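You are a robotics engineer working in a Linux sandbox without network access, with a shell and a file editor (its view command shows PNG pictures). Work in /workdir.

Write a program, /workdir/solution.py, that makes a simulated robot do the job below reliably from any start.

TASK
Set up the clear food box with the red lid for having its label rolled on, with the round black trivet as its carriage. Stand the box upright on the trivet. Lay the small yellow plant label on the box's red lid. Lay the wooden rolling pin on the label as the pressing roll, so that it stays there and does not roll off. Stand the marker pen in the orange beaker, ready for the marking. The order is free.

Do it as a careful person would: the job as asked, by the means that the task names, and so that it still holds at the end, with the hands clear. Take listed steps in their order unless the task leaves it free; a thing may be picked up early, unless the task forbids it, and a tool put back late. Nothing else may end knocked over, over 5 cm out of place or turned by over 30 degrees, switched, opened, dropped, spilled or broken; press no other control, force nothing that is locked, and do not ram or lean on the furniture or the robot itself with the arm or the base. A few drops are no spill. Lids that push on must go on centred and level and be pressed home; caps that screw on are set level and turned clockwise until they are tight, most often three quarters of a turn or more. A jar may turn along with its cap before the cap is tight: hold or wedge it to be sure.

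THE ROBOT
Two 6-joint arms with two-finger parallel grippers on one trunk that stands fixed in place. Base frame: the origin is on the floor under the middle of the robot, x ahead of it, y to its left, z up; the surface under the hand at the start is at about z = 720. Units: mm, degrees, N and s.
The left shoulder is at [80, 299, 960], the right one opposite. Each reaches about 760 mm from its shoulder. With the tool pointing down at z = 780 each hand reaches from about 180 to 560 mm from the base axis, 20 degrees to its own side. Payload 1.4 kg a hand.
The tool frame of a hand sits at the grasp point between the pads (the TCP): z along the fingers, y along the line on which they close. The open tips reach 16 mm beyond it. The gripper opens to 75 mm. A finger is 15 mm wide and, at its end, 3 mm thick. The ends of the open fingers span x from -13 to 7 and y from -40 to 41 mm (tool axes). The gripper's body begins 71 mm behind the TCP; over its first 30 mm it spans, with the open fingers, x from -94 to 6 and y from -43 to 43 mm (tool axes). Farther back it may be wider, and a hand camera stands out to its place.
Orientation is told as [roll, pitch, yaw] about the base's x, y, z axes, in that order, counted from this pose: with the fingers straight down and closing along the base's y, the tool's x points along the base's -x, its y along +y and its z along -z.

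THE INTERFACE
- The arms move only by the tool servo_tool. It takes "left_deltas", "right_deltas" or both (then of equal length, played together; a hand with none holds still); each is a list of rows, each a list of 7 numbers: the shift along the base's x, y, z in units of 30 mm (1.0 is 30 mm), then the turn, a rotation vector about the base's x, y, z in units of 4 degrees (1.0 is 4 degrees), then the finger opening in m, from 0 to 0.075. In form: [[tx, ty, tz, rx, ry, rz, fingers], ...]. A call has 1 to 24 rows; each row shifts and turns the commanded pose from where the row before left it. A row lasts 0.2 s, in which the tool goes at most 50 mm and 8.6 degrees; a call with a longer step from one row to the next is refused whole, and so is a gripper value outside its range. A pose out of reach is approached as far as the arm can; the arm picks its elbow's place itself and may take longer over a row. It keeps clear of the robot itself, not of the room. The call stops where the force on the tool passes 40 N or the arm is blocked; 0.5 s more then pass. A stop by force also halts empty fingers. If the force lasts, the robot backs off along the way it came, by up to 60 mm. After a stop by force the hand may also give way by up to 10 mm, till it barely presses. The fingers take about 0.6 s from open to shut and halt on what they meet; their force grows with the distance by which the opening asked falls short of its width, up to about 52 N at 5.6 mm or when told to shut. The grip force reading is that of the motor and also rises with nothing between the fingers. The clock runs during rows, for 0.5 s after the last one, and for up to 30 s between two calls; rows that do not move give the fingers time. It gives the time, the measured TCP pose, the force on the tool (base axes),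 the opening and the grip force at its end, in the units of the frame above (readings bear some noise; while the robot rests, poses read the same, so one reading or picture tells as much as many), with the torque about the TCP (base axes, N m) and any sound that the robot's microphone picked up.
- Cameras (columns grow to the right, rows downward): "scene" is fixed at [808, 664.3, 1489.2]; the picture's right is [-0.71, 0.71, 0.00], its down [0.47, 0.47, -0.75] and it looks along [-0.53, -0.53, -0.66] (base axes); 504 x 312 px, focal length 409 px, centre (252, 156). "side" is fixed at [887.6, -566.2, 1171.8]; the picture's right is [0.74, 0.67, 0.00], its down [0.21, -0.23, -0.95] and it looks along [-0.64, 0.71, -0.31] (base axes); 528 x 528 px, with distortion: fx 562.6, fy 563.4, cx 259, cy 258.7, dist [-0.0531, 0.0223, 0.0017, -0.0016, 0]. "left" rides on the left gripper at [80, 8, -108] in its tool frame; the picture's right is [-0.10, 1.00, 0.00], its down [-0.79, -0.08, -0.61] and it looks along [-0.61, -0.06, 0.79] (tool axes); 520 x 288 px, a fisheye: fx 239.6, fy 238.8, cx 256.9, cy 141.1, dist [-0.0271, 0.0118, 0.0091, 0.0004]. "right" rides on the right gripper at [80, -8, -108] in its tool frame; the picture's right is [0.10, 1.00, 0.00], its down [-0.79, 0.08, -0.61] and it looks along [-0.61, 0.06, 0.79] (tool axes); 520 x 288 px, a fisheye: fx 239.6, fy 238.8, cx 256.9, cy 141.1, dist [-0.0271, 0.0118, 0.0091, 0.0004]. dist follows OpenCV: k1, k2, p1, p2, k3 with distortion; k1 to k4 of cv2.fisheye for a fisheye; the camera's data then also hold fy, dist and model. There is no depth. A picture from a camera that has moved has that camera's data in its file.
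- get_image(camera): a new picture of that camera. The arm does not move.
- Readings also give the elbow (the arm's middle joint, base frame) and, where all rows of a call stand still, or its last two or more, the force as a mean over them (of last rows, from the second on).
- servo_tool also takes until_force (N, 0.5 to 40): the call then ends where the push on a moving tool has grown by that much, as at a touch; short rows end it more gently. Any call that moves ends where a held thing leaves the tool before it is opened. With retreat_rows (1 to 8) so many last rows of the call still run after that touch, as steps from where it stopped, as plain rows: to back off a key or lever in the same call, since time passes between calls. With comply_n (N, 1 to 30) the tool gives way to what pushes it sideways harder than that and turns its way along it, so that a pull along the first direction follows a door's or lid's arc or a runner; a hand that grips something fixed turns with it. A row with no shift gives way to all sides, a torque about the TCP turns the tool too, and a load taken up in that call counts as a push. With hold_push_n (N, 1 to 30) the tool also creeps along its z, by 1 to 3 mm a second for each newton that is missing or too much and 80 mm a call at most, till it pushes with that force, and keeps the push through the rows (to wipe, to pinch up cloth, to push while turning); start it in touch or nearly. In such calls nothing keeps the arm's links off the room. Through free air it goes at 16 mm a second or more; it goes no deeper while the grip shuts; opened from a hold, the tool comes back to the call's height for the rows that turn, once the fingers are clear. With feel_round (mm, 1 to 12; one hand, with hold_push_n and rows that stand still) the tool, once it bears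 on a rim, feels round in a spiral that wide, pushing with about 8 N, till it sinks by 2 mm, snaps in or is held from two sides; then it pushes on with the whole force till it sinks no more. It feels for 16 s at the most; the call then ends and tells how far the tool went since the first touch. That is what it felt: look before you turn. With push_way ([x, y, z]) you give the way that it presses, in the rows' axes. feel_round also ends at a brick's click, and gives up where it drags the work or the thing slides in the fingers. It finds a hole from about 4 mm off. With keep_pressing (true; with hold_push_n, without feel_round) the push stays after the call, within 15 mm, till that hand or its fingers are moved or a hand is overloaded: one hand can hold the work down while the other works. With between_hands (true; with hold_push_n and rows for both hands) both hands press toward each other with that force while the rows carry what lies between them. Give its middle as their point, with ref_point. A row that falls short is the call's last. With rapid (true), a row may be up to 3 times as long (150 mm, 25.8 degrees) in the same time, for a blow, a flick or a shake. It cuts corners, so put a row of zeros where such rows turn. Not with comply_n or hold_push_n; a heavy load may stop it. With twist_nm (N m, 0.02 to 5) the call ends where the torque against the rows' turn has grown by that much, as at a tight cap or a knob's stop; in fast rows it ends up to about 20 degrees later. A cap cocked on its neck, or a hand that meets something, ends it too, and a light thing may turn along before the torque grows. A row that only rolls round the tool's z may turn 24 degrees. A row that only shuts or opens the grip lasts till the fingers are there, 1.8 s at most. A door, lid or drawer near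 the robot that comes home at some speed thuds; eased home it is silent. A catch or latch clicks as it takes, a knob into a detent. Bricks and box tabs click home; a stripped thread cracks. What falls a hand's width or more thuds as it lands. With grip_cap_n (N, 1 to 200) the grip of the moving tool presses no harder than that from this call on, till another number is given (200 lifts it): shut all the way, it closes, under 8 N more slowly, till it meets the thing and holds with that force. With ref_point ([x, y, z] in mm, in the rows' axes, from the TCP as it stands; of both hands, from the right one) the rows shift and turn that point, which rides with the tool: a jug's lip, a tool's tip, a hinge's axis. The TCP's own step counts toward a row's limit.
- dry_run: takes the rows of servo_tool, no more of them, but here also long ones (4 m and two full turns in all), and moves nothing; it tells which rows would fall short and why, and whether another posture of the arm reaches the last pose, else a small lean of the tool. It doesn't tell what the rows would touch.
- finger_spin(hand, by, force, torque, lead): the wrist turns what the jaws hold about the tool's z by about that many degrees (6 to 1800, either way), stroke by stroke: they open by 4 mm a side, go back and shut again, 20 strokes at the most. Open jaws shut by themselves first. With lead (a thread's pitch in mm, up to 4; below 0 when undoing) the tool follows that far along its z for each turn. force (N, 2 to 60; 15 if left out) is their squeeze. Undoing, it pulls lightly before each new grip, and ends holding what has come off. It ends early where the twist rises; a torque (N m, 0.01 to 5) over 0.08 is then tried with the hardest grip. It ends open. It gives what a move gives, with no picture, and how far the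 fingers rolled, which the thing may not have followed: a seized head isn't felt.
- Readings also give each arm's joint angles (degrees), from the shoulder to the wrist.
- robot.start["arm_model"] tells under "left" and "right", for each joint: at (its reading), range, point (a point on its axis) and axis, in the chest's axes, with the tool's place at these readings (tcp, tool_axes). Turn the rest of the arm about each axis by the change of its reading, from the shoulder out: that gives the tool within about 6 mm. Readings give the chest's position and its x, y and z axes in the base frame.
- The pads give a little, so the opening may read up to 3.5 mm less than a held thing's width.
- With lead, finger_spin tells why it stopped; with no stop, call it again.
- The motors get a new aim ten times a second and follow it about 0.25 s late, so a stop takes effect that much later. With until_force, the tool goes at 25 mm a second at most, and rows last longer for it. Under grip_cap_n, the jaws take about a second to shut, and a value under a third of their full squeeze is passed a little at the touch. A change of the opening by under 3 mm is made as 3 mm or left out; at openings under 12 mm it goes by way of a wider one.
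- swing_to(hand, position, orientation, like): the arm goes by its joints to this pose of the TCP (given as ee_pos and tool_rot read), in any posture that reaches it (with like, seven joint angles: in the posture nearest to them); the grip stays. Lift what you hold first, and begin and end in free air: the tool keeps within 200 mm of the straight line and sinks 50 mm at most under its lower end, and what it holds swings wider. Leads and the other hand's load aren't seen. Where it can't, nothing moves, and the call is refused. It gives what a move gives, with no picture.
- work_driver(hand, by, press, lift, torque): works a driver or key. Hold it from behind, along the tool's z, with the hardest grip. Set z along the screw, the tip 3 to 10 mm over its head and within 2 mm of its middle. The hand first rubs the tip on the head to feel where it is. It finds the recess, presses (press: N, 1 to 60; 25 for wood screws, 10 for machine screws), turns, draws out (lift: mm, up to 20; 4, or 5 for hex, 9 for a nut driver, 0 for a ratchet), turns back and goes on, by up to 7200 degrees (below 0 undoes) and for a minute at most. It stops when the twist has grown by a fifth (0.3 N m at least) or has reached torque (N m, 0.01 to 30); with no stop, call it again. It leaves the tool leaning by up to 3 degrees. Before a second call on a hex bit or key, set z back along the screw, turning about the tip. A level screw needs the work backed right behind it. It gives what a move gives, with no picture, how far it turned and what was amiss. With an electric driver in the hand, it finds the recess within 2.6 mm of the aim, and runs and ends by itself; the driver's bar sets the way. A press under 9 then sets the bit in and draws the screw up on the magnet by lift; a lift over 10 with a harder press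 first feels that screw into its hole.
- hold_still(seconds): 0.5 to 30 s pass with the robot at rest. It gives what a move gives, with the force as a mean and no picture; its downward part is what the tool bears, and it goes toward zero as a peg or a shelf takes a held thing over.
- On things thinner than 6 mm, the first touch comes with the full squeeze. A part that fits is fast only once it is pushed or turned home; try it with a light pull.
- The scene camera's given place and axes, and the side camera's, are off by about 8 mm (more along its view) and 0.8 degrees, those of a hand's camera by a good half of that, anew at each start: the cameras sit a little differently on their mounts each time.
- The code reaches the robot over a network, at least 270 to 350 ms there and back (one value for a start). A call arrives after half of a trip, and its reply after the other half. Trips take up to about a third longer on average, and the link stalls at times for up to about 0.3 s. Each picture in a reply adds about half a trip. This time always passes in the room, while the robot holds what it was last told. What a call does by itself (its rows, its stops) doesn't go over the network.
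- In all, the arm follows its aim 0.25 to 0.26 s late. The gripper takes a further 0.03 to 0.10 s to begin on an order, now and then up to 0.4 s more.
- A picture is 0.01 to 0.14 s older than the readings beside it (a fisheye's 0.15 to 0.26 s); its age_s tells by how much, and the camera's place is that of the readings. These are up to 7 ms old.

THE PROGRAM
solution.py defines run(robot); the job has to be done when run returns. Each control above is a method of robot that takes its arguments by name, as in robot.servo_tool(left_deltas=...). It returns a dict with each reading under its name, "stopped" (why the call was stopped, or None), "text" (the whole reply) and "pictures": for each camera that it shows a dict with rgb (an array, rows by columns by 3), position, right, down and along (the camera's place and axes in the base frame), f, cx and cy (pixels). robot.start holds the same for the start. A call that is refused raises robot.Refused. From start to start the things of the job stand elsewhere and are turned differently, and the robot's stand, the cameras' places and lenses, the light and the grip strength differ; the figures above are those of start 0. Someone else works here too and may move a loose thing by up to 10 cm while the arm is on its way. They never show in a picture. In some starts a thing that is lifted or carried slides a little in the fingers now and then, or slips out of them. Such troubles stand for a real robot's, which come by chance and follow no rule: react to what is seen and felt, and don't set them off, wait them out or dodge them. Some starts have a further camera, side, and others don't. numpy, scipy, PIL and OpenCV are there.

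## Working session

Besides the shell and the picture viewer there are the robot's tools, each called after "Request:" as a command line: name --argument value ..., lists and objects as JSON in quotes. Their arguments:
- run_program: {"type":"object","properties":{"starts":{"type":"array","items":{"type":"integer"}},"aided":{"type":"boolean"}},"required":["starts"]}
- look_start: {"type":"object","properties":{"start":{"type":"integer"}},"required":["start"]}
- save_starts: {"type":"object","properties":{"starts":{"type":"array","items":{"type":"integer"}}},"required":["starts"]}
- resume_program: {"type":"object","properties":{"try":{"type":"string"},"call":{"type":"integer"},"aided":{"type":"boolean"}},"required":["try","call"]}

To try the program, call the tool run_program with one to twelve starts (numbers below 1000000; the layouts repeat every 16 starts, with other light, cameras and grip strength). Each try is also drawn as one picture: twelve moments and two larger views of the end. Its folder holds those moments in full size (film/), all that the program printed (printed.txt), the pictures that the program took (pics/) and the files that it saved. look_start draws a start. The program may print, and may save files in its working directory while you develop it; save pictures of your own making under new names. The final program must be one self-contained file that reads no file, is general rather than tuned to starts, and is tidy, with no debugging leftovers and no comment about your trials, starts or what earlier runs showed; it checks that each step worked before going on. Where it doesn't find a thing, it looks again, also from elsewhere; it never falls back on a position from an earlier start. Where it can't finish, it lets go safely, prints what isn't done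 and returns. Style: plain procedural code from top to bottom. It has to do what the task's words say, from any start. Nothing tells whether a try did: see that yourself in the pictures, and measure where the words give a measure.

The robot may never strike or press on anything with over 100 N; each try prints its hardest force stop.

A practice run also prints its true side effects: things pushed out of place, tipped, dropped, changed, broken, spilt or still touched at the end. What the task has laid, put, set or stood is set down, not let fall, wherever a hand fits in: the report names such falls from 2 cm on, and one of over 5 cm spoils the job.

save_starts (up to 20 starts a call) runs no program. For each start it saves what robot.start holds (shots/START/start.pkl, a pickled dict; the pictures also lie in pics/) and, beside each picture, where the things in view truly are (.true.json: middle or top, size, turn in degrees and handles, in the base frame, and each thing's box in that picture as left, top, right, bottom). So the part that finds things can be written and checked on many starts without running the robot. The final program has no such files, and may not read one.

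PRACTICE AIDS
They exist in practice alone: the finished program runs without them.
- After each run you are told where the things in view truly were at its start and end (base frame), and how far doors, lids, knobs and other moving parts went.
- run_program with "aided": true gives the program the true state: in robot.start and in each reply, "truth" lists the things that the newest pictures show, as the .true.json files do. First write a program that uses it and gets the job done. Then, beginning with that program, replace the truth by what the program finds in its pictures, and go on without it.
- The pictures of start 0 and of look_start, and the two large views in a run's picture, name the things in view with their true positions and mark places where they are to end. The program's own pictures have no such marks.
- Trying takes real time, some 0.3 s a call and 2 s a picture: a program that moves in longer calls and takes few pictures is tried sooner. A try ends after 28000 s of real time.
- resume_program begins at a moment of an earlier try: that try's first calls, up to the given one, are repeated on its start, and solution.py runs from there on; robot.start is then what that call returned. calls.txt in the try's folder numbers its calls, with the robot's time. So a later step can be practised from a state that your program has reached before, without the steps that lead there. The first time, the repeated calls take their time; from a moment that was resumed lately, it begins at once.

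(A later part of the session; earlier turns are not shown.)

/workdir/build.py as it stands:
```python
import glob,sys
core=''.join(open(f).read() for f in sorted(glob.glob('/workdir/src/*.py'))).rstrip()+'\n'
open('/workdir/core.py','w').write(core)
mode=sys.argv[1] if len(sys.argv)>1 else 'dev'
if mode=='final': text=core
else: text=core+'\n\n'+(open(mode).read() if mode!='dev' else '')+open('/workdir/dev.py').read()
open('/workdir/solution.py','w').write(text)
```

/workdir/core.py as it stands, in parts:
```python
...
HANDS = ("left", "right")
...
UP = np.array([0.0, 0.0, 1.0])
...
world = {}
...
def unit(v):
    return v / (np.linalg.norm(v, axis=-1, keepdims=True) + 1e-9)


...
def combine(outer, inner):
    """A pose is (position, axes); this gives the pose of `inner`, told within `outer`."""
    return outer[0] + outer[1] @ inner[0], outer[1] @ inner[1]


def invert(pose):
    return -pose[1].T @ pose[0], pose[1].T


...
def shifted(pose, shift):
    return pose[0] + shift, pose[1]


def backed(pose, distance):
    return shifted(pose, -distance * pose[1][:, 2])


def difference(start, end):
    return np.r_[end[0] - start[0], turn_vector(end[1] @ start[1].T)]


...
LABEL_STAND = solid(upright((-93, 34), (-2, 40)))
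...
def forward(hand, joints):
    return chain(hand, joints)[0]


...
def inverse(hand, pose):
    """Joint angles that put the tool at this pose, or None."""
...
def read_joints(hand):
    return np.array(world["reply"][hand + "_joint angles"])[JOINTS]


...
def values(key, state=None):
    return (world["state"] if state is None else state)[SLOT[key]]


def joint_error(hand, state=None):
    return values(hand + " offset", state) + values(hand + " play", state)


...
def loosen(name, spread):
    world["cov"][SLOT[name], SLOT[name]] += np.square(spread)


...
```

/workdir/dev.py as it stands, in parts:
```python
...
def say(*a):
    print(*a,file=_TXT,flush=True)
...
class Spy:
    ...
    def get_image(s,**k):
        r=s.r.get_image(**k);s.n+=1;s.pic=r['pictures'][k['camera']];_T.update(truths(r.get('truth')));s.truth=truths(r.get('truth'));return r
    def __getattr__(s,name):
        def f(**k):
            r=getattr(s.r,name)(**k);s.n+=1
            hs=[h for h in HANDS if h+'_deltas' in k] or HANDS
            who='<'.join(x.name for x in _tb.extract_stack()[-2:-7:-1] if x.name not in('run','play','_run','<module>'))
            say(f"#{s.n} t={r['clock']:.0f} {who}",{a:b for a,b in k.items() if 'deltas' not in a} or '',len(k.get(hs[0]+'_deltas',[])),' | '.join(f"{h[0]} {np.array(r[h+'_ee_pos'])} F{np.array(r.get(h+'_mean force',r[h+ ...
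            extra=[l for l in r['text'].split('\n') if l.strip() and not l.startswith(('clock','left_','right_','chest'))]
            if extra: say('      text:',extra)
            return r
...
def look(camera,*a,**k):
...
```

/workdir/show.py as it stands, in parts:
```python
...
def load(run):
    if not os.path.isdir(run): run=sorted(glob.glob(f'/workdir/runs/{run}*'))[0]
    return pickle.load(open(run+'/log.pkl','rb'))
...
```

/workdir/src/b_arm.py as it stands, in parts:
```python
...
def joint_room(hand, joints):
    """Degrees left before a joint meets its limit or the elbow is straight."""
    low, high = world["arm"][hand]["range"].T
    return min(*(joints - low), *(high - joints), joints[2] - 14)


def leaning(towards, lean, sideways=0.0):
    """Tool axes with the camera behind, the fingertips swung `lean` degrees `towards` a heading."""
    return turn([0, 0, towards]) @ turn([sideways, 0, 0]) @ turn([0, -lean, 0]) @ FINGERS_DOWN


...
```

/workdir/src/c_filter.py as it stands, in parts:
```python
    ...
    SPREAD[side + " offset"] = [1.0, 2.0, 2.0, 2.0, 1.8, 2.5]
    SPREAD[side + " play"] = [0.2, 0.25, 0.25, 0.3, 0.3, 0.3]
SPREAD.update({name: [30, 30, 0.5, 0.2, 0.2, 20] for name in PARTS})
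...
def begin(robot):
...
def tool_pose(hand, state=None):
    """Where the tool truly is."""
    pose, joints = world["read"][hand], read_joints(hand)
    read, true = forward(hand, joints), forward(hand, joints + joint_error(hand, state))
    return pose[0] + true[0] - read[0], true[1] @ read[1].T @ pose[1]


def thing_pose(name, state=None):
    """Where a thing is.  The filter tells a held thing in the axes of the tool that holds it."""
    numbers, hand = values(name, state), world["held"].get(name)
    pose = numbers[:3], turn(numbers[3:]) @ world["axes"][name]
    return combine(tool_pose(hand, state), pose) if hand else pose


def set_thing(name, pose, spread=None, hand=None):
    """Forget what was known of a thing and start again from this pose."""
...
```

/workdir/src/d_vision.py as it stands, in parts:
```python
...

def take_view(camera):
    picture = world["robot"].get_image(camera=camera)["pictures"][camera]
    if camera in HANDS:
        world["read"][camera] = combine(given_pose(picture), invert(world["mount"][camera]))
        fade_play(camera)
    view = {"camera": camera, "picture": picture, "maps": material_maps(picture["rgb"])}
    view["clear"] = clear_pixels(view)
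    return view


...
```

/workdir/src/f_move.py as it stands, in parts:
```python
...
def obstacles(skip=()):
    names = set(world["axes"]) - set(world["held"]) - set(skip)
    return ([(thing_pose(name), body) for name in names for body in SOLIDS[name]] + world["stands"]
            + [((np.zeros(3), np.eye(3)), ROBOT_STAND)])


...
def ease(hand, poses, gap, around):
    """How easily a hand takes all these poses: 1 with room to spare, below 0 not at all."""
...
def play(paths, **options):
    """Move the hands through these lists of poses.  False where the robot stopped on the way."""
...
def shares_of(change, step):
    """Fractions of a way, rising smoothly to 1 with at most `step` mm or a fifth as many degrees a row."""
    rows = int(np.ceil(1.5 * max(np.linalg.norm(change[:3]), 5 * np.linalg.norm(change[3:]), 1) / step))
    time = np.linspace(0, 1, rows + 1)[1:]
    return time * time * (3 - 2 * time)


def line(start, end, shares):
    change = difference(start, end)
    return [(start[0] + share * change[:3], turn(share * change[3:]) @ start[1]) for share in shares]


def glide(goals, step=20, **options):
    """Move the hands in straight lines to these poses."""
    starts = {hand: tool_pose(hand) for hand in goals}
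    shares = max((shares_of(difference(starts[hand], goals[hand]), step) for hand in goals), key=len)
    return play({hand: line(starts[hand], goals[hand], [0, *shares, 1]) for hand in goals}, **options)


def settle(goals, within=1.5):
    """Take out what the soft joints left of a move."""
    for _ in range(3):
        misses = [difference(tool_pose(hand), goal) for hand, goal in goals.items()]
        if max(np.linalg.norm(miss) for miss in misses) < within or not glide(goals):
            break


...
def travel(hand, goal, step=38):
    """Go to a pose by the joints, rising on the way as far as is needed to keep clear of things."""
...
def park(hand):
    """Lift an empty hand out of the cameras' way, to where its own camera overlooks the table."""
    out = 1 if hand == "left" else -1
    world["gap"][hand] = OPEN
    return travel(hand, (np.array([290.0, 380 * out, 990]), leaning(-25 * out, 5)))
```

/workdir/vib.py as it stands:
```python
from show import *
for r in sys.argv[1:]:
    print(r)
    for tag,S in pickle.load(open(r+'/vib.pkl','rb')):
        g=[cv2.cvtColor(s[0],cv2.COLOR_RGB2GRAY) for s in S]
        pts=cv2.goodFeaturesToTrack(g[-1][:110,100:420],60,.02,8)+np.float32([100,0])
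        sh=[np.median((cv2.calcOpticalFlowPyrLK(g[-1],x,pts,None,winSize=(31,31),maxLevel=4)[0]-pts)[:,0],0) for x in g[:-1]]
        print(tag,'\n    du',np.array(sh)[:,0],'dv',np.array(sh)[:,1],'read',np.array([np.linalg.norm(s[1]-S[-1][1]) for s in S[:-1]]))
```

Request:
run_program --starts '[8]' --aided true

```text
start 8: the program ran to its end; ended at 88 s after 63 calls; force stops 0; side effects: none; picture: runs/008_start8/film.png
truly, at the start (base frame, mm): food box middle [490.0, -176.0, 750.0], turned -90.0 degrees; trivet middle [500.0, 4.0, 729.0], turned -90.0 degrees; plant label middle [600.0, 164.0, 813.0], turned -90.0 degrees; lid middle [490.0, -176.0, 779.0], turned -90.0 degrees; rolling pin middle [350.0, 14.0, 748.0], turned -90.0 degrees; marker pen middle [455.0, 304.0, 729.0], turned -116.0 degrees; orange beaker middle [638.0, 279.0, 778.0], turned 176.0 degrees; measuring jug middle [700.0, -337.0, 792.0], turned -110.0 degrees; hand scoop middle [715.0, -171.0, 741.0], turned -4.0 degrees; tumbler middle [600.0, 164.0, 766.0], turned -90.0 degrees; kitchen scale tare button middle [714.0, -41.0, 739.0], slid to -0.0 (shut 0.0, open 2.0)
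truly, at the end (base frame, mm): food box middle [490.0, -176.0, 750.0], turned -90.0 degrees; trivet middle [500.0, 4.0, 729.0], turned -90.0 degrees; plant label middle [600.0, 164.0, 813.0], turned -90.0 degrees; lid middle [490.0, -176.0, 779.0], turned -90.0 degrees; rolling pin middle [350.0, 14.0, 748.0], turned -90.0 degrees; marker pen middle [455.0, 304.0, 729.0], turned -116.0 degrees; orange beaker middle [638.0, 279.0, 778.0], turned 176.0 degrees; tumbler middle [600.0, 164.0, 766.0], turned -90.0 degrees; kitchen scale tare button middle [714.0, -41.0, 739.0], slid to -0.0 (shut 0.0, open 2.0); hand scoop middle [715.0, -171.0, 741.0], turned -4.0 degrees
truly, parts that move: kitchen scale tare button slides from 0 (shut) to 2 (open) mm: -0 at the start, -0 to -0 on the way, -0 at the end
```

```bash
cd /workdir && python3 vib.py runs/008_start8; grep -v "text:" runs/008_start8/dev.txt | cut -c1-200
```

```text
runs/008_start8
((35, 0, array([500.,   4., 850.])), array([34., 65., 34., 66., 90., -0.]), [7.8, -5.3, 1.6]) 
    du [-2.1 -0.3  0. ] dv [-24.5  -1.7  -0.1] read [1.4 0.  0. ]
((35, 0, array([350.,   4., 900.])), array([46., 46., 62., 74., 90., -0.]), [-1.2, 1.8, -4.1]) 
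    du [0.9 0.1 0.1] dv [10.6  0.1 -0. ] read [1.3 0.1 0.1]
((20, 0, array([500.,   4., 850.])), array([34., 65., 32., 68., 90.,  0.]), [5.2, -4.6, 2.9]) 
    du [-1.5 -0.2 -0. ] dv [-18.9  -0.3  -0. ] read [0.2 0.1 0.1]
((20, 0, array([350.,   4., 900.])), array([45., 45., 63., 73., 90., -1.]), [-4.1, 6.0, -2.1]) 
    du [0.1 0.  0.3] dv [ 0.   0.  -0.3] read [0.1 0.1 0. ]
((10, 0, array([500.,   4., 850.])), array([34., 63., 36., 64., 90.,  0.]), [-1.2, -0.5, 0.9]) 
    du [0.1 0.  0. ] dv [-0.2 -0.1 -0.1] read [0.1 0.1 0. ]
((10, 0, array([350.,   4., 900.])), array([45., 46., 61., 74., 90., -0.]), [4.9, -3.2, 0.9]) 
    du [0.1 0.1 0. ] dv [-0.2 -0.1 -0. ] read [0.1 0.1 0. ]
((35, 15, array([500.,   4., 850.])), array([34., 43., 76., 30., 90.,  0.]), [-2.7, 2.5, 0.4]) 
    du [ 0.   0.1 -0. ] dv [-0.  -0.  -0.1] read [0. 0. 0.]
((35, 15, array([350.,   4., 900.])), array([45., 30., 86., 49., 90., -0.]), [3.5, -3.2, -1.0]) 
    du [-0. -0.  0.] dv [-0. -0.  0.] read [0. 0. 0.]
((20, 15, array([500.,   4., 850.])), array([34., 44., 74., 30., 90.,  0.]), [-4.0, 2.1, -0.1]) 
    du [ 0.  -0.   0.1] dv [ 0.1  0.1 -0. ] read [0.1 0.  0. ]
((20, 15, array([350.,   4., 900.])), array([45., 30., 86., 50., 90., -0.]), [0.2, -0.2, -1.0]) 
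    du [-0. -0. -0.] dv [0.1 0.1 0.1] read [0. 0. 0.]
#1 t=3 travel<park  10 l [290.  377.6 992. ] F[ 2.  -0.4  1.5] gap 75.0 g0  
#2 t=6 travel<park  11 r [ 291.7 -381.1  988.8] F[3.5 0.9 0.7] gap 75.0 g0  
#3 t=11 glide  20 l [499.2   8.2 930.4] F[-6.3  4.  -2.1] gap 75.0 g0  
#4 t=14 _run_code<_run_module_as_main {'seconds': 2} 0 l [499.3   8.  930.5] F[-5.1  4.1 -1.6] gap 75.0 g0 | r [ 291.4 -381.2  988.7] F[3.  0.1 0.8] gap 75.0 g0  
#5 t=16 glide  5 l [502.1   3.  849.6] F[ 7.8 -5.3  1.6] gap 75.0 g0  
#6 t=20 glide  8 l [348.    8.9 886.2] F[-1.2  1.8 -4.1] gap 75.0 g0  
#7 t=24 glide  8 l [499.2  -1.6 933.5] F[ 1.  -1.6 -0.5] gap 75.0 g0  
#8 t=27 _run_code<_run_module_as_main {'seconds': 2} 0 l [499.7  -1.9 933.9] F[ 2.4 -2.3  0. ] gap 75.0 g0 | r [ 290.9 -381.5  988.6] F[2.8 0.  0.6] gap 75.0 g0  
#9 t=30 glide  8 l [502.2   0.9 863.5] F[ 5.2 -4.6  2.9] gap 75.0 g0  
#10 t=35 glide  13 l [350.3  10.5 887.6] F[-4.1  6.  -2.1] gap 75.0 g0  
#11 t=40 glide  8 l [497.5  -0.8 933.5] F[ 4.5 -3.5  0.4] gap 75.0 g0  
#12 t=43 _run_code<_run_module_as_main {'seconds': 2} 0 l [497.5  -0.7 933.4] F[ 1.8 -1.5  0.2] gap 75.0 g0 | r [ 290.6 -381.5  988.6] F[ 2.3 -0.1  0.4] gap 75.0 g0  
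#13 t=46 glide  14 l [501.1   3.2 859.5] F[-1.2 -0.5  0.9] gap 75.0 g0  
#14 t=54 glide  24 l [352.7   5.  888.6] F[ 4.1 -3.7  0. ] gap 75.0 g0  
#15 t=56 glide  1 l [352.7   5.  888.6] F[ 3.6 -3.4  0.1] gap 75.0 g0  
#16 t=61 glide  11 l [496.9   4.1 931.4] F[ 6.1 -5.   0.4] gap 75.0 g0  
#17 t=64 _run_code<_run_module_as_main {'seconds': 2} 0 l [496.9   4.2 931.2] F[ 3.8 -3.2  0.7] gap 75.0 g0 | r [ 290.7 -381.3  988.7] F[ 1.5 -0.   0.2] gap 75.0 g0  
#18 t=66 glide  5 l [500.2   3.6 858.8] F[-2.7  2.5  0.4] gap 75.0 g0  
#19 t=70 glide  8 l [355.1   3.9 891.7] F[ 3.5 -3.2 -1. ] gap 75.0 g0  
#20 t=75 glide  8 l [492.    6.3 931.2] F[-1.4  0.8 -0.7] gap 75.0 g0  
#21 t=78 _run_code<_run_module_as_main {'seconds': 2} 0 l [492.1   6.3 931.3] F[-1.6  0.5 -0.4] gap 75.0 g0 | r [ 290.6 -381.3  988.7] F[ 1.1 -0.1  0.1] gap 75.0 g0  
#22 t=80 glide  8 l [502.8   0.6 856.3] F[-4.   2.1 -0.1] gap 75.0 g0  
#23 t=86 glide  13 l [352.5   8.3 892.5] F[ 0.2 -0.2 -1. ] gap 75.0 g0  
cpu 0.750932595
```

```bash
cd /workdir && python3 - <<'E'
from show import *
f=lambda x:cv2.GaussianBlur(x.astype(np.float32).mean(2),(0,0),2)
for r in ('runs/007_start2','runs/007_start8','runs/008_start8'):
    print([[round(float(np.abs(f(a[0])-f(b[0])).mean()),1) for a,b in zip(S[:3],S[1:])] for tag,S in pickle.load(open(r+'/vib.pkl','rb'))])
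E
python3 - <<'E'
def edit(path,*pairs):
    a=open(path).read()
    for x,y in pairs:
        assert a.count(x)==1,x
        a=a.replace(x,y)
    open(path,'w').write(a)
open('/workdir/ed.py','w').write('''def edit(path,*pairs):
    path='/workdir/'+path;a=open(path).read()
    for x,y in pairs:
        assert a.count(x)==1,(a.count(x),x)
        a=a.replace(x,y)
    open(path,'w').write(a)
''')
edit('/workdir/src/b_arm.py',('joints[2] - 14)','0.65 * (joints[2] - 14))'))
edit('/workdir/src/c_filter.py',('[0.2, 0.25, 0.25, 0.3, 0.3, 0.3]','[0.3, 0.35, 0.35, 0.5, 0.4, 0.4]'))
edit('/workdir/src/d_vision.py',('''def take_view(camera):
    picture = world["robot"].get_image(camera=camera)["pictures"][camera]
    if camera in HANDS:
''','''def steady_picture(camera):
    """A hand may swing on after a move, unseen by the readings: wait for two pictures that agree."""
    last = None
    for _ in range(8):
        picture = world["robot"].get_image(camera=camera)["pictures"][camera]
        grey = cv2.GaussianBlur(picture["rgb"].astype(np.float32).mean(2), (0, 0), 2)
        grey /= grey.mean()
        if camera not in HANDS or last is not None and np.abs(grey - last).mean() < 0.012:
            break
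        last = grey
    return picture


def take_view(camera):
    picture = steady_picture(camera)
    if camera in HANDS:
'''))
edit('/workdir/src/f_move.py',('''(np.array([290.0, 380 * out, 990]), leaning(-25 * out, 5))''','''(np.array([340.0, 340 * out, 990]), leaning(-35 * out, 25))'''),('step=38','step=32'))
E
cat > x_box.py <<'E'
def box_holds(hand):
    out = 1 if hand == "left" else -1
    box = thing_pose("box")
    end = np.sign(box[1][1, 0]) * out
    for lean in (0,15,30,45):
        for sideways in (20, 28, 36):
            axes = leaning(90*np.sign(box[1][1, 0])*-1, lean, -out*sideways)
            yield np.array([end*89,0,-1]) - axes @ [-3,0,9], axes, (lean,sideways)

def run(robot):
    begin(robot)
    for hand in HANDS: park(hand)
    for camera in world["fixed"] + list(HANDS): look(camera)
    world["stands"].append((thing_pose("label"), LABEL_STAND))
    box = thing_pose("box")
    goal = (thing_pose("trivet")[0] + [0, 0, 9 + 59.5], box[1])
    holds = {}
    for hand in HANDS:
        around = obstacles(["box"])
        rated = [(ease(hand, [backed(combine(p, h[:2]),b) for p,b in ((box,0),(box,100), (shifted(box, 35 * UP),0), (shifted(goal, 17 * UP),0), (goal,0))], 0, around), h) for h in box_holds(hand)]
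        say(hand, [(round(float(w), 2), h[2]) for w, h in rated])
        holds[hand] = max(rated, key=lambda r: r[0]-.002*r[1][2][1])[1][:2]
    def aim(hand, out, back):
        box = thing_pose("box")
        pose = combine(box, holds[hand])
        return backed(shifted(pose, out * box[1][:, 0] * np.sign(holds[hand][0][0])), back)
    for hand in HANDS:
        world["gap"][hand] = 0
        say(travel(hand, aim(hand, 10, 100)))
        look(hand)
    look("scene")
    glide({hand: aim(hand, 10, 35) for hand in HANDS},step=12)
    for hand in HANDS: look(hand)
    goals = {hand: aim(hand, 6, 0) for hand in HANDS}
    glide(goals,step=8); settle(goals)
    for hand in HANDS: look(hand)
    goals = {hand: aim(hand, 1, 0) for hand in HANDS}
    glide(goals,step=5)
    for camera in world["fixed"] + list(HANDS): look(camera)
    box = thing_pose("box")
    ref = [float(v) for v in box[0] - tool_pose("right")[0]]
    opt = dict(between_hands=True, hold_push_n=6, ref_point=ref, keep_pressing=True)
    o = np.zeros(3), np.eye(3)
    play({hand: [o] * 6 for hand in HANDS}, **opt)
    for camera in world["fixed"]: look(camera)
    set_thing("box",thing_pose("box"),[3]*6,"right")
    up = shifted(o, 35 * UP)
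    play({hand: line(o, up, [0, *shares_of(difference(o, up), 8), 1]) for hand in HANDS}, **opt)
    for camera in world["fixed"]+list(HANDS): look(camera)
    over = shifted(o, (thing_pose("trivet")[0] - thing_pose("box")[0]) * [1, 1, 0])
    play({hand: line(o, over, [0, *shares_of(difference(o, over), 15), 1]) for hand in HANDS}, **opt)
    for camera in world["fixed"]+list(HANDS): look(camera)
    down = shifted(o, (thing_pose("trivet")[0] - thing_pose("box")[0])+(68.5-4) * UP)
    say(down[0])
    play({hand: line(o, down, [0, *shares_of(difference(o, down), 5), 1]) for hand in HANDS}, **opt)
    for camera in world["fixed"]: look(camera)
    set_thing("box",thing_pose("box"),[3]*6)
    goals={hand: shifted(tool_pose(hand), 15 * box[1][:, 0] * np.sign(holds[hand][0][0])) for hand in HANDS}
    glide(goals,step=5) or glide(goals,step=5)
    glide({hand: backed(tool_pose(hand), 80) for hand in HANDS})
    for camera in world["fixed"] + list(HANDS): look(camera)
E
sed -i "s/if l.strip() and not l.startswith(('clock','left_','right_','chest'))/if l.strip() and not l.startswith(('clock','left_','right_','chest','left joints allow','right joints allow','stopped'))/" dev.py
python3 build.py x_box.py
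```

```text
[[1.8, 7.1, 2.4], [4.8, 0.7, 0.7], [1.2, 4.3, 1.6], [7.6, 2.5, 8.1], [0.6, 1.4, 2.7], [7.5, 4.4, 7.6], [1.6, 3.3, 0.8], [2.8, 3.4, 6.9], [5.8, 2.2, 5.0], [7.0, 9.8, 3.0], [3.6, 4.6, 6.7], [6.1, 11.4, 8.8]]
[[12.1, 4.4, 3.9], [14.5, 3.7, 1.0], [6.1, 1.9, 4.5], [2.2, 2.9, 0.7], [1.2, 11.3, 14.9], [2.3, 5.3, 7.4], [7.1, 7.0, 1.1], [21.5, 15.8, 10.3], [17.5, 7.8, 2.3], [2.5, 7.8, 3.0], [18.4, 6.1, 3.5], [11.6, 1.9, 0.9]]
[[25.3, 2.8, 5.1], [13.7, 1.1, 2.4], [18.8, 2.4, 5.2], [0.7, 4.9, 6.7], [0.8, 2.8, 2.0], [1.2, 1.0, 1.0], [2.6, 8.7, 11.1], [2.3, 1.0, 4.8], [1.6, 10.0, 4.9], [2.2, 2.6, 6.0]]
```

Request:
run_program --starts '[2,11]' --aided true

```text
start 2: the program ran to its end; ended at 106 s after 73 calls; force stops 0; side effects: trivet was pushed out of place; food box/cap was pushed out of place; food box/cap is still touched; picture: runs/009_start2/film.png
truly, at the start (base frame, mm): food box middle [490.0, -192.0, 750.0], turned -90.0 degrees; trivet middle [500.0, -12.0, 729.0], turned -90.0 degrees; plant label middle [600.0, 148.0, 813.0], turned -90.0 degrees; lid middle [490.0, -192.0, 779.0], turned -90.0 degrees; rolling pin middle [350.0, -2.0, 748.0], turned -90.0 degrees; marker pen middle [477.0, 216.0, 729.0], turned -138.0 degrees; orange beaker middle [514.0, 380.0, 778.0], turned -119.0 degrees; tumbler middle [600.0, 148.0, 766.0], turned -90.0 degrees
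truly, at the end (base frame, mm): food box middle [479.0, -20.0, 750.0], turned -86.0 degrees; trivet middle [492.0, 144.0, 729.0], turned -82.0 degrees; plant label middle [615.0, 164.0, 813.0], turned -101.0 degrees; lid middle [457.0, -13.0, 857.0], turned -80.0 degrees; rolling pin middle [350.0, -2.0, 748.0], turned -90.0 degrees; marker pen middle [466.0, 240.0, 728.0], turned -158.0 degrees; orange beaker middle [514.0, 380.0, 778.0], turned -119.0 degrees; tumbler middle [615.0, 164.0, 766.0], turned -102.0 degrees; kitchen scale tare button middle [714.0, -57.0, 739.0], slid to -0.0 (shut 0.0, open 2.0); hand scoop middle [715.0, -187.0, 741.0], turned -4.0 degrees; measuring jug middle [700.0, -353.0, 792.0], turned -110.0 degrees; kitchen scale middle [800.0, -2.0, 729.0], turned -90.0 degrees; plastic canister middle [813.0, 247.0, 819.0], turned -87.0 degrees
truly, parts that move: kitchen scale tare button slides from 0 (shut) to 2 (open) mm: -0 at the start, -0 to -0 on the way, -0 at the end

start 11: the program ran to its end; ended at 94 s after 63 calls; force stops 0; side effects: trivet was pushed out of place; picture: runs/009_start11/film.png
truly, at the start (base frame, mm): food box middle [473.0, -290.0, 750.0], turned -90.0 degrees; trivet middle [483.0, -110.0, 729.0], turned -90.0 degrees; plant label middle [583.0, 50.0, 813.0], turned -90.0 degrees; lid middle [473.0, -290.0, 779.0], turned -90.0 degrees; rolling pin middle [333.0, -100.0, 748.0], turned -90.0 degrees; marker pen middle [407.0, 88.0, 729.0], turned -111.0 degrees; orange beaker middle [438.0, 268.0, 778.0], turned -154.0 degrees
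truly, at the end (base frame, mm): food box middle [484.0, -144.0, 750.0], turned -77.0 degrees; trivet middle [460.0, 34.0, 729.0], turned -85.0 degrees; plant label middle [585.0, 51.0, 813.0], turned -91.0 degrees; lid middle [484.0, -144.0, 781.0], turned -77.0 degrees; rolling pin middle [333.0, -100.0, 748.0], turned -90.0 degrees; marker pen middle [390.0, 103.0, 728.0], turned -129.0 degrees; orange beaker middle [438.0, 268.0, 778.0], turned -154.0 degrees; tumbler middle [585.0, 51.0, 766.0], turned -91.0 degrees; kitchen scale tare button middle [697.0, -155.0, 739.0], slid to -0.0 (shut 0.0, open 2.0); hand scoop middle [698.0, -285.0, 741.0], turned -4.0 degrees; measuring jug middle [683.0, -450.0, 792.0], turned -110.0 degrees; kitchen scale middle [783.0, -100.0, 729.0], turned -90.0 degrees; plastic canister middle [795.0, 150.0, 819.0], turned -87.0 degrees; blue canister cap middle [791.0, 226.0, 907.0], turned -87.0 degrees
truly, parts that move: kitchen scale tare button slides from 0 (shut) to 2 (open) mm: -0 at the start, -0 to -0 on the way, -0 at the end
```

```bash
cd /workdir && cat runs/009_start*/dev.txt | sed "s/'ref_point.*True}//" | cut -c1-260
```

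```text
#1 t=4 travel<park  14 l [339.7 340.5 989.9] F[ 2.1 -0.5  0.5] gap 75.0 g0  
#2 t=7 travel<park  12 r [ 340.1 -341.7  989.5] F[ 2.1 -1.9  2.1] gap 75.0 g0  
#3 look scene 7.9s box:0.97[-13 -4  1] trivet:0.94[-11 -3  0] beaker:0.87[-12 -2 -1] label:1.00[-12 -1  0] pen:0.96[-13 -1  0] pin:0.81[-14 -3  0]
#4 look side 0.7s box:0.86[-9 -6 1] trivet:0.91[-8 -6 0] beaker:0.97[-11 -5  0] label:0.98[-10 -4  0] pen:0.82[-10 -4  0] pin:0.68[-11 -5  0]
#6 look left 0.5s box:0.93[-7 -4 1] trivet:0.94[-7 -3 0] beaker:0.74[-10  0 -1] label:0.94[-8 -1 0] pen:0.92[-8 -2 0] pin:0.85[-9 -3 0]
#8 look right 0.4s box:0.81[-1 3 1] trivet:0.97[-1 3 0] beaker:1.00[-4 5 -1] label:0.55[-2 4 0] pen:0.94[-1 5 0] pin:0.93[-2 4 0]
left [(-9.0, (0, 20)), (-9.0, (0, 28)), (-9.0, (0, 36)), (-9.0, (15, 20)), (-9.0, (15, 28)), (0.29, (15, 36)), (0.32, (30, 20)), (0.8, (30, 28)), (0.59, (30, 36)), (-0.37, (45, 20)), (-0.48, (45, 28)), (-0.59, (45, 36))]
right [(-0.07, (0, 20)), (-9.0, (0, 28)), (-9.0, (0, 36)), (1.0, (15, 20)), (1.0, (15, 28)), (0.82, (15, 36)), (1.0, (30, 20)), (1.0, (30, 28)), (1.0, (30, 36)), (0.33, (45, 20)), (0.22, (45, 28)), (0.12, (45, 36))]
#9 t=25 travel  24 l [448.5 -45.2 901.6] F[-5.6  5.9 -0.2] gap 0.0 g45  
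#10 t=28 travel  10 l [ 406.5 -153.7  876.4] F[ 0.3 -0.3 -0.2] gap 0.0 g46  
True
#12 look left 0.5s box:0.94[-1 2 1] trivet:0.98[-1 3 -1] label:0.94[-2 4 0]
#13 t=32 travel  13 r [ 441.7 -412.8  866.1] F[-3.3  2.9 -0.3] gap 0.0 g39  
True
#15 look right 0.9s box:0.85[3 4 1] trivet:0.90[ 2 4 -1] beaker:0.53[-2 7 -1] label:0.61[1 5 0] pen:0.94[1 6 0]
#16 look scene 0.4s box:0.96[3 4 1] trivet:0.84[ 2 4 -1] beaker:0.89[-2 7 -1] label:1.00[0 5 0] pen:0.97[1 6 0] pin:0.80[1 5 0]
#17 t=38 glide  10 l [ 441.7 -186.4  828.6] F[-5.   5.2  1.4] gap 0.0 g45 | r [ 461.9 -402.3  817.8] F[-1.5  0.5  1.5] gap 0.0 g40  
#20 look left 0.5s box:0.79[3 4 1] trivet:0.91[ 2 4 -1] label:0.86[0 6 0]
#22 look right 0.7s box:0.85[3 4 1] trivet:0.92[ 3 4 -1] beaker:0.39[-2 7 -1] label:0.84[1 6 0] pen:0.88[1 6 0]
#23 t=44 glide  9 l [ 461.  -202.   798.8] F[-5.5  6.8  0.8] gap 0.0 g45 | r [ 468.7 -382.6  780.5] F[-0.9  0.8  0.9] gap 0.0 g39  
#25 look left 0.7s box:0.79[3 4 1] trivet:0.77[ 2 5 -1] label:0.61[0 6 0]
#27 look right 0.5s box:0.75[3 4 1] trivet:0.65[ 3 5 -1] pen:0.31[1 6 0]
#28 t=48 glide  3 l [ 462.1 -205.6  796.1] F[-5.9  6.4  1.3] gap 0.0 g45 | r [ 466.8 -378.5  778.3] F[ 1.8 -1.4 -0.7] gap 0.0 g40  
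#29 look scene 0.4s box:0.96[3 5 1] trivet:0.85[ 3 5 -1] beaker:0.89[-2 7 -1] label:1.00[0 6 0] pen:0.97[1 6 0] pin:0.87[1 5 0]
#30 look side 0.8s box:0.87[3 5 1] trivet:0.77[ 2 5 -1] beaker:0.98[-2 7 -1] label:0.98[0 6 0] pen:0.77[1 6 0] pin:0.53[1 5 0]
#32 look left 0.8s box:0.86[3 5 1] trivet:0.83[ 2 5 -1] label:0.44[0 6 0]
#34 look right 0.7s box:0.73[3 5 1] trivet:0.64[ 2 5 -1] pen:0.45[0 6 0]
#35 t=55 _run_code {'between_hands': True, 'hold_push_n': 6,  5 l [ 465.  -208.5  790. ] F[-9.4 13.1  2.3] gap 0.0 g45 | r [ 467.6 -376.5  775.7] F[ 5.6 -4.9 -1.2] gap 0.0 g40  
#36 look scene 0.4s box:0.97[2 5 1] trivet:0.87[ 2 5 -1] beaker:0.89[-2 7 -1] label:1.00[0 6 0] pen:0.97[0 6 0] pin:0.84[1 5 0]
#37 look side 0.7s box:0.81[2 4 1] trivet:0.79[ 2 5 -1] beaker:1.00[-2 8 -1] label:0.98[0 6 0] pen:0.84[0 6 0] pin:0.50[1 5 0]
#38 t=59 _run_code {'between_hands': True, 'hold_push_n': 6,  8 l [ 468.7 -210.2  798.5] F[-4.2  9.4  0.4] gap 0.0 g46 | r [ 466.3 -367.4  804.7] F[ 2.7 -5.9 -1.5] gap 0.0 g40  
#39 look scene 0.4s box:0.99[3 6 3] trivet:0.83[ 2 5 -1] beaker:0.89[-2 7 -1] label:1.00[0 6 0] pen:0.97[0 6 0] pin:0.84[1 5 0]
#40 look side 0.9s box:0.81[ 5 6 -6] trivet:0.84[ 2 5 -1] beaker:0.99[-2 7 -1] label:0.98[0 6 0] pen:0.76[0 6 0] pin:0.57[1 5 0]
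#42 look left 0.9s box:0.85[ 6 3 -2] trivet:0.88[ 2 4 -1] label:0.54[0 6 0]
#45 look right 0.5s box:0.82[4 4 0] trivet:0.72[ 2 4 -1]
#46 t=70 _run_code {'between_hands': True, 'hold_push_n': 6,  19 l [449.7 -34.  772.1] F[-1.2  0.4 -0.2] gap 0.0 g45 | r [ 493.1 -199.9  820.6] F[ 0.3  0.  -0.7] gap 0.0 g40 STOP stopped in row 19 (left hand): the arm was blocked (hand on something outside); t
      text: ['heard: pop', 'stops so far: 1']
#47 look scene 0.9s box:0.23[24 9 23] trivet:0.04[ 25 -140  -1] beaker:0.89[-2 7 -1] label:0.96[-1 5 0] pen:0.68[-3 6 1] pin:0.35[1 5 0]
#48 look side 1.9s box:0.33[24 9 23] trivet:0.11[ 25 -140  -1] beaker:0.98[-2 7 -1] label:0.92[-1 6 0] pen:0.75[ 32 -48  1] pin:0.42[1 5 0]
#50 look left 1.0s box:0.38[24 9 23] trivet:0.04[ 25 -140  -1] pen:0.68[154 -76  1]
#52 look right 0.6s box:0.51[10 18 1] trivet:0.03[ 26 -140  -1] label:0.86[-1 6 0]
[-3.9 -3.   6.9]
#53 t=78 _run_code {'between_hands': True, 'hold_push_n': 6,  4 l [450.7 -51.4 785.5] F[-3.6  5.   0.9] gap 0.0 g46 | r [ 485.5 -189.6  820.3] F[ 9.3  0.4 -1.6] gap 0.0 g40  
      text: ['stops so far: 1']
#54 look scene 0.9s box:0.23[ 1 37 6] trivet:0.04[ 25 -140  -1] beaker:0.87[-1 7 -1] label:1.00[0 6 0] pen:LOST pin:0.29[1 5 0]
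#55 look side 3.4s box:0.25[-1 45 6] trivet:LOST beaker:0.99[-1 7 -1] label:0.94[0 6 0] pen:0.84[ 31 -48  1] pin:0.43[1 5 0]
#56 t=86 glide  6 l [452.7 -52.6 782.4] F[ 5.1 -4.2 -1.5] gap 0.0 g45 | r [ 478.1 -187.9  814.5] F[ 3.6  1.8 -0.4] gap 0.0 g40  
      text: ['stops so far: 1']
#57 t=88 glide  8 l [424.4 -38.2 858.2] F[ 3.8 -2.2 -0.7] gap 0.0 g45 | r [ 454.6 -203.1  888.3] F[-0.3  0.4 -2.6] gap 0.0 g40  
      text: ['stops so far: 1']
#58 look scene 1.4s box:0.80[6 5 6] trivet:0.66[2 5 0] beaker:0.88[-1 7 -1] label:1.00[0 6 0] pen:0.85[-2 5 1] pin:0.66[1 5 0]
#59 look side 1.1s box:0.54[6 4 6] trivet:0.69[2 5 0] beaker:0.99[-1 7 -1] label:0.93[0 6 0] pen:0.81[-2 5 1] pin:0.60[1 5 0]
#61 look left 1.0s box:0.88[5 5 5] trivet:0.85[2 5 0] beaker:0.46[-1 7 -1] label:0.76[ 7 10 0] pen:0.78[0 4 1]
#63 look right 0.8s box:0.90[4 3 5] trivet:0.70[2 5 1] beaker:0.47[-2 6 -1] label:0.95[ 6 10 0] pen:0.51[0 4 1]
cpu 33.775471527
#1 t=4 travel<park  15 l [340.  341.1 989.7] F[ 1.5 -0.5  1.5] gap 74.9 g0  
#2 t=7 travel<park  13 r [ 338.9 -341.3  989.2] F[ 1.9 -1.7  1.4] gap 74.9 g0  
#3 look scene 8.9s box:0.88[-6 14 1] trivet:0.95[-4 11 0] beaker:0.98[ 0 14 -1] label:0.91[-2 12 0] pen:0.86[-2 14 0] pin:0.85[-6 14 0]
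#4 look side 0.4s box:0.85[-5 13 1] trivet:0.87[-4 12 0] beaker:0.84[-2 17 -1] label:1.00[-3 13 0] pen:0.81[-3 15 0] pin:0.75[-5 14 0]
#6 look left 0.5s box:1.00[-3 1 1] trivet:0.95[-3 0 0] beaker:0.88[-4 3 -1] label:1.00[-3 1 0] pen:0.99[-3 1 0] pin:0.90[-4 1 0]
#8 look right 0.4s box:0.87[-4 1 1] trivet:0.83[-4 -1 0] beaker:0.92[-5 3 -1] pen:0.82[-4 1 0] pin:0.88[-4 0 0]
left [(-9.0, (0, 20)), (-9.0, (0, 28)), (0.33, (0, 36)), (0.85, (15, 20)), (0.68, (15, 28)), (0.29, (15, 36)), (0.99, (30, 20)), (0.79, (30, 28)), (0.58, (30, 36)), (-0.38, (45, 20)), (-0.49, (45, 28)), (-0.6, (45, 36))]
right [(0.42, (0, 20)), (0.23, (0, 28)), (-0.06, (0, 36)), (1.0, (15, 20)), (1.0, (15, 28)), (1.0, (15, 36)), (1.0, (30, 20)), (1.0, (30, 28)), (1.0, (30, 36)), (0.32, (45, 20)), (0.21, (45, 28)), (0.11, (45, 36))]
#9 t=26 travel  24 l [438.1 -25.  884.4] F[-4.7  4.4 -0.1] gap 0.0 g45  
#10 t=28 travel  6 l [427.6 -69.  874.4] F[-2.3  3.9 -0.8] gap 0.0 g45  
True
#12 look left 0.6s box:0.94[-4 0 1] trivet:0.90[-4 0 -1] label:0.97[-4 1 0] pen:0.54[-4 1 0]
#13 t=33 travel  11 r [ 463.3 -326.5  889.7] F[-3.8  0.2  0.7] gap 0.0 g45  
True
#15 look right 0.7s box:0.78[-5 0 1] trivet:0.82[-5 0 -1] beaker:0.48[-4 2 -1] label:0.81[-4 1 0] pen:0.79[-4 1 0]
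#16 look scene 0.8s box:0.70[-5 1 1] trivet:0.95[-4 0 -1] beaker:1.00[-4 3 -1] label:0.92[-4 1 0] pen:0.74[-4 1 0] pin:0.80[-5 1 0]
#17 t=38 glide  10 l [459.  -90.7 822.8] F[-3.4  3.3  0.3] gap 0.0 g45 | r [ 483.4 -307.9  826.3] F[-0.9 -0.7  0.7] gap 0.0 g45  
#19 look left 0.5s box:0.89[-5 0 1] trivet:0.74[-4 0 -1] label:0.80[-4 1 0]
#21 look right 1.2s box:0.70[-6 0 1] trivet:0.79[-4 -1 -1] beaker:0.30[-4 2 -1] label:0.76[-4 1 0] pen:0.74[-4 1 0]
#22 t=45 glide  9 l [ 481.6 -104.6  795.2] F[-4.9  4.1  0.9] gap 0.0 g46 | r [ 488.  -292.3  790.7] F[-0.8 -0.7  1.8] gap 0.0 g45  
#23 t=46 glide<settle  2 l [ 480.5 -103.7  794.6] F[-2.7  2.9  1.8] gap 0.0 g45 | r [ 487.8 -292.4  790.5] F[-0.1 -0.8  2. ] gap 0.0 g45  
#25 look left 0.8s box:0.91[-6 0 1] trivet:0.67[-4 0 -1] label:0.42[-4 1 0]
#30 look right 0.7s box:0.76[-6 0 1] trivet:0.54[-4 -1 -1] beaker:0.36[-4 2 -1] pen:0.78[-4 1 0]
#31 t=52 glide  3 l [ 479.8 -105.4  793.5] F[-4.2  4.4  0.4] gap 0.0 g45 | r [ 485.3 -287.4  787.1] F[ 1.4 -0.9  0.8] gap 0.0 g44  
#32 look scene 0.4s box:0.76[-6 0 1] trivet:0.89[-4 -1 -1] beaker:0.98[-4 3 -1] label:0.94[-5 1 0] pen:0.82[-4 1 0] pin:0.55[-6 1 0]
#33 look side 0.8s box:0.81[-6 0 1] trivet:0.66[-5 -1 -1] beaker:0.81[-4 2 -1] label:1.00[-5 1 0] pen:0.76[-4 1 0] pin:0.63[-6 1 0]
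#35 look left 0.5s box:0.88[-6 0 1] trivet:0.67[-5 0 -1] label:0.76[-5 1 0]
#37 look right 1.1s box:0.74[-7 -1 1] trivet:0.53[-5 -1 -1] beaker:0.38[-5 3 -1] pen:0.73[-4 1 0]
#38 t=60 _run_code {'between_hands': True, 'hold_push_n': 6,  5 l [ 481.8 -109.3  789.9] F[-7.6  9.   1.8] gap 0.0 g45 | r [ 485.8 -282.5  784.6] F[ 2.8 -3.   0.9] gap 0.0 g45  
#39 look scene 0.7s box:0.77[-6 -2 1] trivet:0.84[-5 -1 -1] beaker:0.96[-5 3 -1] label:0.94[-5 1 0] pen:0.85[-4 1 0] pin:0.46[-6 1 0]
#40 look side 0.8s box:0.82[-6 -2 1] trivet:0.67[-5 -1 -1] beaker:0.82[-4 3 -1] label:1.00[-5 1 0] pen:0.80[-4 1 0] pin:0.64[-6 1 0]
#41 t=65 _run_code {'between_hands': True, 'hold_push_n': 6,  8 l [ 485.9 -110.3  809.9] F[-4.5  9.8 -0.2] gap 0.0 g45 | r [ 480.2 -276.5  804.8] F[ 0.8 -5.9 -3.8] gap 0.0 g45  
#42 look scene 0.4s box:0.83[-12  0 -5] trivet:0.87[-5 -1 -1] beaker:0.97[-4 3 -1] label:0.94[-5 1 0] pen:0.85[-4 1 0] pin:0.29[-6 1 0]
#43 look side 0.9s box:0.90[-11 -1 -2] trivet:0.69[-5 -1 -1] beaker:0.81[-4 3 -1] label:1.00[-5 1 0] pen:0.76[-4 1 0] pin:0.67[-6 1 0]
#50 look left 0.8s box:0.84[-12  1  2] trivet:0.79[-5 -1 -1] label:0.77[-5 1 0]
#52 look right 0.6s box:0.71[-9 -5 0] trivet:0.50[-5 -1 -1] pen:0.49[-5 1 0]
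#53 t=78 _run_code {'between_hands': True, 'hold_push_n': 6,  20 l [480.   53.3 791.7] F[ 0.5  5.6 -0.5] gap 0.0 g45 | r [ 507.8 -102.8  813.7] F[ -3.4 -11.2   1.6] gap 0.0 g45  
      text: ['heard: pop']
#54 look scene 1.0s box:0.21[14 -1 6] trivet:0.06[  0 -143  -1] beaker:0.99[-5 3 -1] label:0.98[-5 1 0] pen:0.74[-13 -5  1] pin:0.51[-7 1 0]
#55 look side 1.5s box:0.43[11 0 10] trivet:0.13[  0 -142  -1] beaker:0.81[-4 3 -1] label:1.00[-5 1 0] pen:0.65[-14 -5  1] pin:0.34[-7 1 0]
#60 look left 1.5s box:0.32[11 0 9] trivet:0.07[  0 -142  -1] beaker:0.44[-4 3 -1] label:0.61[-5 1 0] pen:0.49[-10 -3  1]
#62 look right 0.6s box:0.36[12 -3 6] trivet:0.03[ -1 -143  -1] label:0.77[-5 1 0] pen:0.09[-11 -4  1]
[-17.3  14.6 -12.8]
#63 t=89 _run_code {'between_hands': True, 'hold_push_n': 6,  9 l [469.   59.3 782.3] F[3.5 8.1 0.5] gap 0.0 g45 | r [496.7 -94.3 798.9] F[  4.7 -12.4   2.4] gap 0.0 g45  
#64 look scene 0.9s box:0.19[13 -2 2] trivet:0.04[  2 -156  -1] beaker:0.99[-5 2 -1] label:0.96[-6 1 0] pen:0.70[-11 -3  1] pin:0.51[-7 1 0]
#65 look side 1.5s box:0.24[13 -2 2] trivet:0.06[  2 -156  -1] beaker:0.82[-5 2 -1] label:1.00[-6 1 0] pen:0.72[-12 -3  1] pin:0.34[-8 1 0]
#66 t=95 glide  6 l [471.   59.6 784. ] F[ 3.5  4.1 -1.8] gap 0.0 g46 | r [481.8 -99.5 787.2] F[ 4.9 -6.5 -0.9] gap 0.0 g45  
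#67 t=97 glide  8 l [438.3  64.3 856.3] F[ 3.4  4.8 -1.4] gap 0.0 g45 | r [463.2 -94.  867.1] F[ 2.8 -6.4 -0.7] gap 0.0 g45  
#68 look scene 1.4s box:0.59[-67 63 -69] trivet:LOST beaker:0.99[-5 2 -1] label:0.96[-6 1 0] pen:0.58[-10 -3  1] pin:0.63[-8 1 0]
#69 look side 1.5s box:LOST trivet:0.61[-7 1 0] beaker:0.82[-5 2 -1] label:1.00[-6 1 0] pen:0.70[-10 -3  1] pin:0.42[-8 1 0]
#71 look left 2.7s box:LOST trivet:0.83[-7 1 0] beaker:0.91[-5 2 -1] label:0.97[-6 1 0] pen:0.87[-9 -2 1]
#73 look right 2.6s box:LOST trivet:LOST beaker:0.27[-5 2 -1] label:0.67[-6 1 0] pen:0.35[-9 -2 1]
cpu 38.40905469
```

```bash
cd /workdir && python3 - <<'E'
from show import *
def f(x):
    g=np.log(x.astype(np.float32).mean(2)+20);g=cv2.GaussianBlur(g,(0,0),2)-cv2.GaussianBlur(g,(0,0),6);return g/np.linalg.norm(g)
for r in ('runs/007_start2','runs/007_start8','runs/008_start8'):
    print([[round(1000*float(1-(f(a[0])*f(b[0])).sum())) for a,b in zip(S[:3],S[1:])] for tag,S in pickle.load(open(r+'/vib.pkl','rb'))])
S=pickle.load(open('runs/008_start8/vib.pkl','rb'))[0][1]
for k in (1,2,3):
    a=S[3][0];b=a.copy();b[:110]=np.roll(a,k,0)[:110];print(k,1000*(1-(f(a)*f(b)).sum()))
E
python3 - <<'E'
from ed import edit
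edit('src/d_vision.py',('''        grey = cv2.GaussianBlur(picture["rgb"].astype(np.float32).mean(2), (0, 0), 2)
        grey /= grey.mean()
        if camera not in HANDS or last is not None and np.abs(grey - last).mean() < 0.012:
            break
        last = grey
''','''        grey = np.log(picture["rgb"].astype(np.float32).mean(2) + 20)
        detail = unit((cv2.GaussianBlur(grey, (0, 0), 2) - cv2.GaussianBlur(grey, (0, 0), 6)).ravel())
        if camera not in HANDS or last is not None and detail @ last > 0.99:
            break
        last = detail
'''))
edit('src/f_move.py',('''def glide(goals, step=20, **options):
    """Move the hands in straight lines to these poses."""
    starts = {hand: tool_pose(hand) for hand in goals}
    shares = max((shares_of(difference(starts[hand], goals[hand]), step) for hand in goals), key=len)
    return play({hand: line(starts[hand], goals[hand], [0, *shares, 1]) for hand in goals}, **options)
''','''def as_read(hand, pose):
    """What the arm will read when its tool truly has this pose."""
    joints = inverse(hand, pose)
    joints = read_joints(hand) if joints is None else joints - joint_error(hand)
    read, true = forward(hand, joints), forward(hand, joints + joint_error(hand))
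    return pose[0] + read[0] - true[0], read[1] @ true[1].T @ pose[1]


def glide(goals, step=12, **options):
    """Move the hands in straight lines to these poses."""
    ways = {hand: (world["read"][hand], as_read(hand, goal)) for hand, goal in goals.items()}
    shares = max((shares_of(difference(*way), step) for way in ways.values()), key=len)
    return play({hand: line(*way, [0, *shares, 1]) for hand, way in ways.items()}, **options)
'''))
a=open('x_box.py').read()
i=a.index('    goals = {hand: aim(hand, 1, 0)')
a=a[:i]+'''    glide({hand: aim(hand, -9, 0) for hand in HANDS},step=4)
    loosen("box",[3,3,1,1,1,2])
    for camera in world["fixed"] + list(HANDS): look(camera)
    box = thing_pose("box")
    rel={hand: combine(invert(box),tool_pose(hand)) for hand in HANDS}
    say([rel[h][0]-holds[h][0] for h in HANDS])
    set_thing("box",thing_pose("box"),[3]*6,"right")
    def bring(pose,step): 
        glide({hand: combine(pose,rel[hand]) for hand in HANDS},step=step)
        for camera in world["fixed"]+list(HANDS): look(camera)
        say('box',difference(pose,thing_pose("box")),_T['box'][2],[combine(invert(thing_pose("box")),tool_pose(h))[0]-rel[h][0] for h in HANDS])
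    bring(shifted(box,45*UP),8)
    bring((thing_pose("trivet")[0]+(68.5+25)*UP,box[1]),15)
    bring((thing_pose("trivet")[0]+(68.5-2)*UP,box[1]),4)
    set_thing("box",(thing_pose("box")[0],box[1]),[3,3,2,.5,.5,3])
    goals={hand: shifted(tool_pose(hand), 22 * box[1][:, 0] * np.sign(holds[hand][0][0])) for hand in HANDS}
    glide(goals,step=5) or glide(goals,step=5)
    glide({hand: backed(tool_pose(hand), 80) for hand in HANDS})
    for camera in world["fixed"] + list(HANDS): look(camera)
'''
open('x_box.py','w').write(a)
E
python3 build.py x_box.py
```

```text
[[2, 2, 2], [4, 3, 2], [3, 3, 3], [2, 2, 2], [3, 3, 3], [3, 3, 3], [1, 1, 1], [1, 1, 1], [1, 1, 1], [1, 1, 1], [1, 1, 1], [1, 1, 1]]
[[2, 1, 1], [2, 2, 2], [2, 2, 2], [1, 1, 1], [2, 2, 2], [2, 2, 2], [1, 1, 1], [624, 709, 1], [549, 43, 2], [1, 1, 4], [679, 1, 2], [449, 2, 2]]
[[655, 56, 2], [506, 2, 2], [659, 4, 2], [1, 2, 2], [1, 1, 1], [1, 1, 1], [1, 1, 1], [1, 1, 1], [1, 1, 1], [1, 1, 1]]
1 12.600243
2 52.617134
3 110.18503
```

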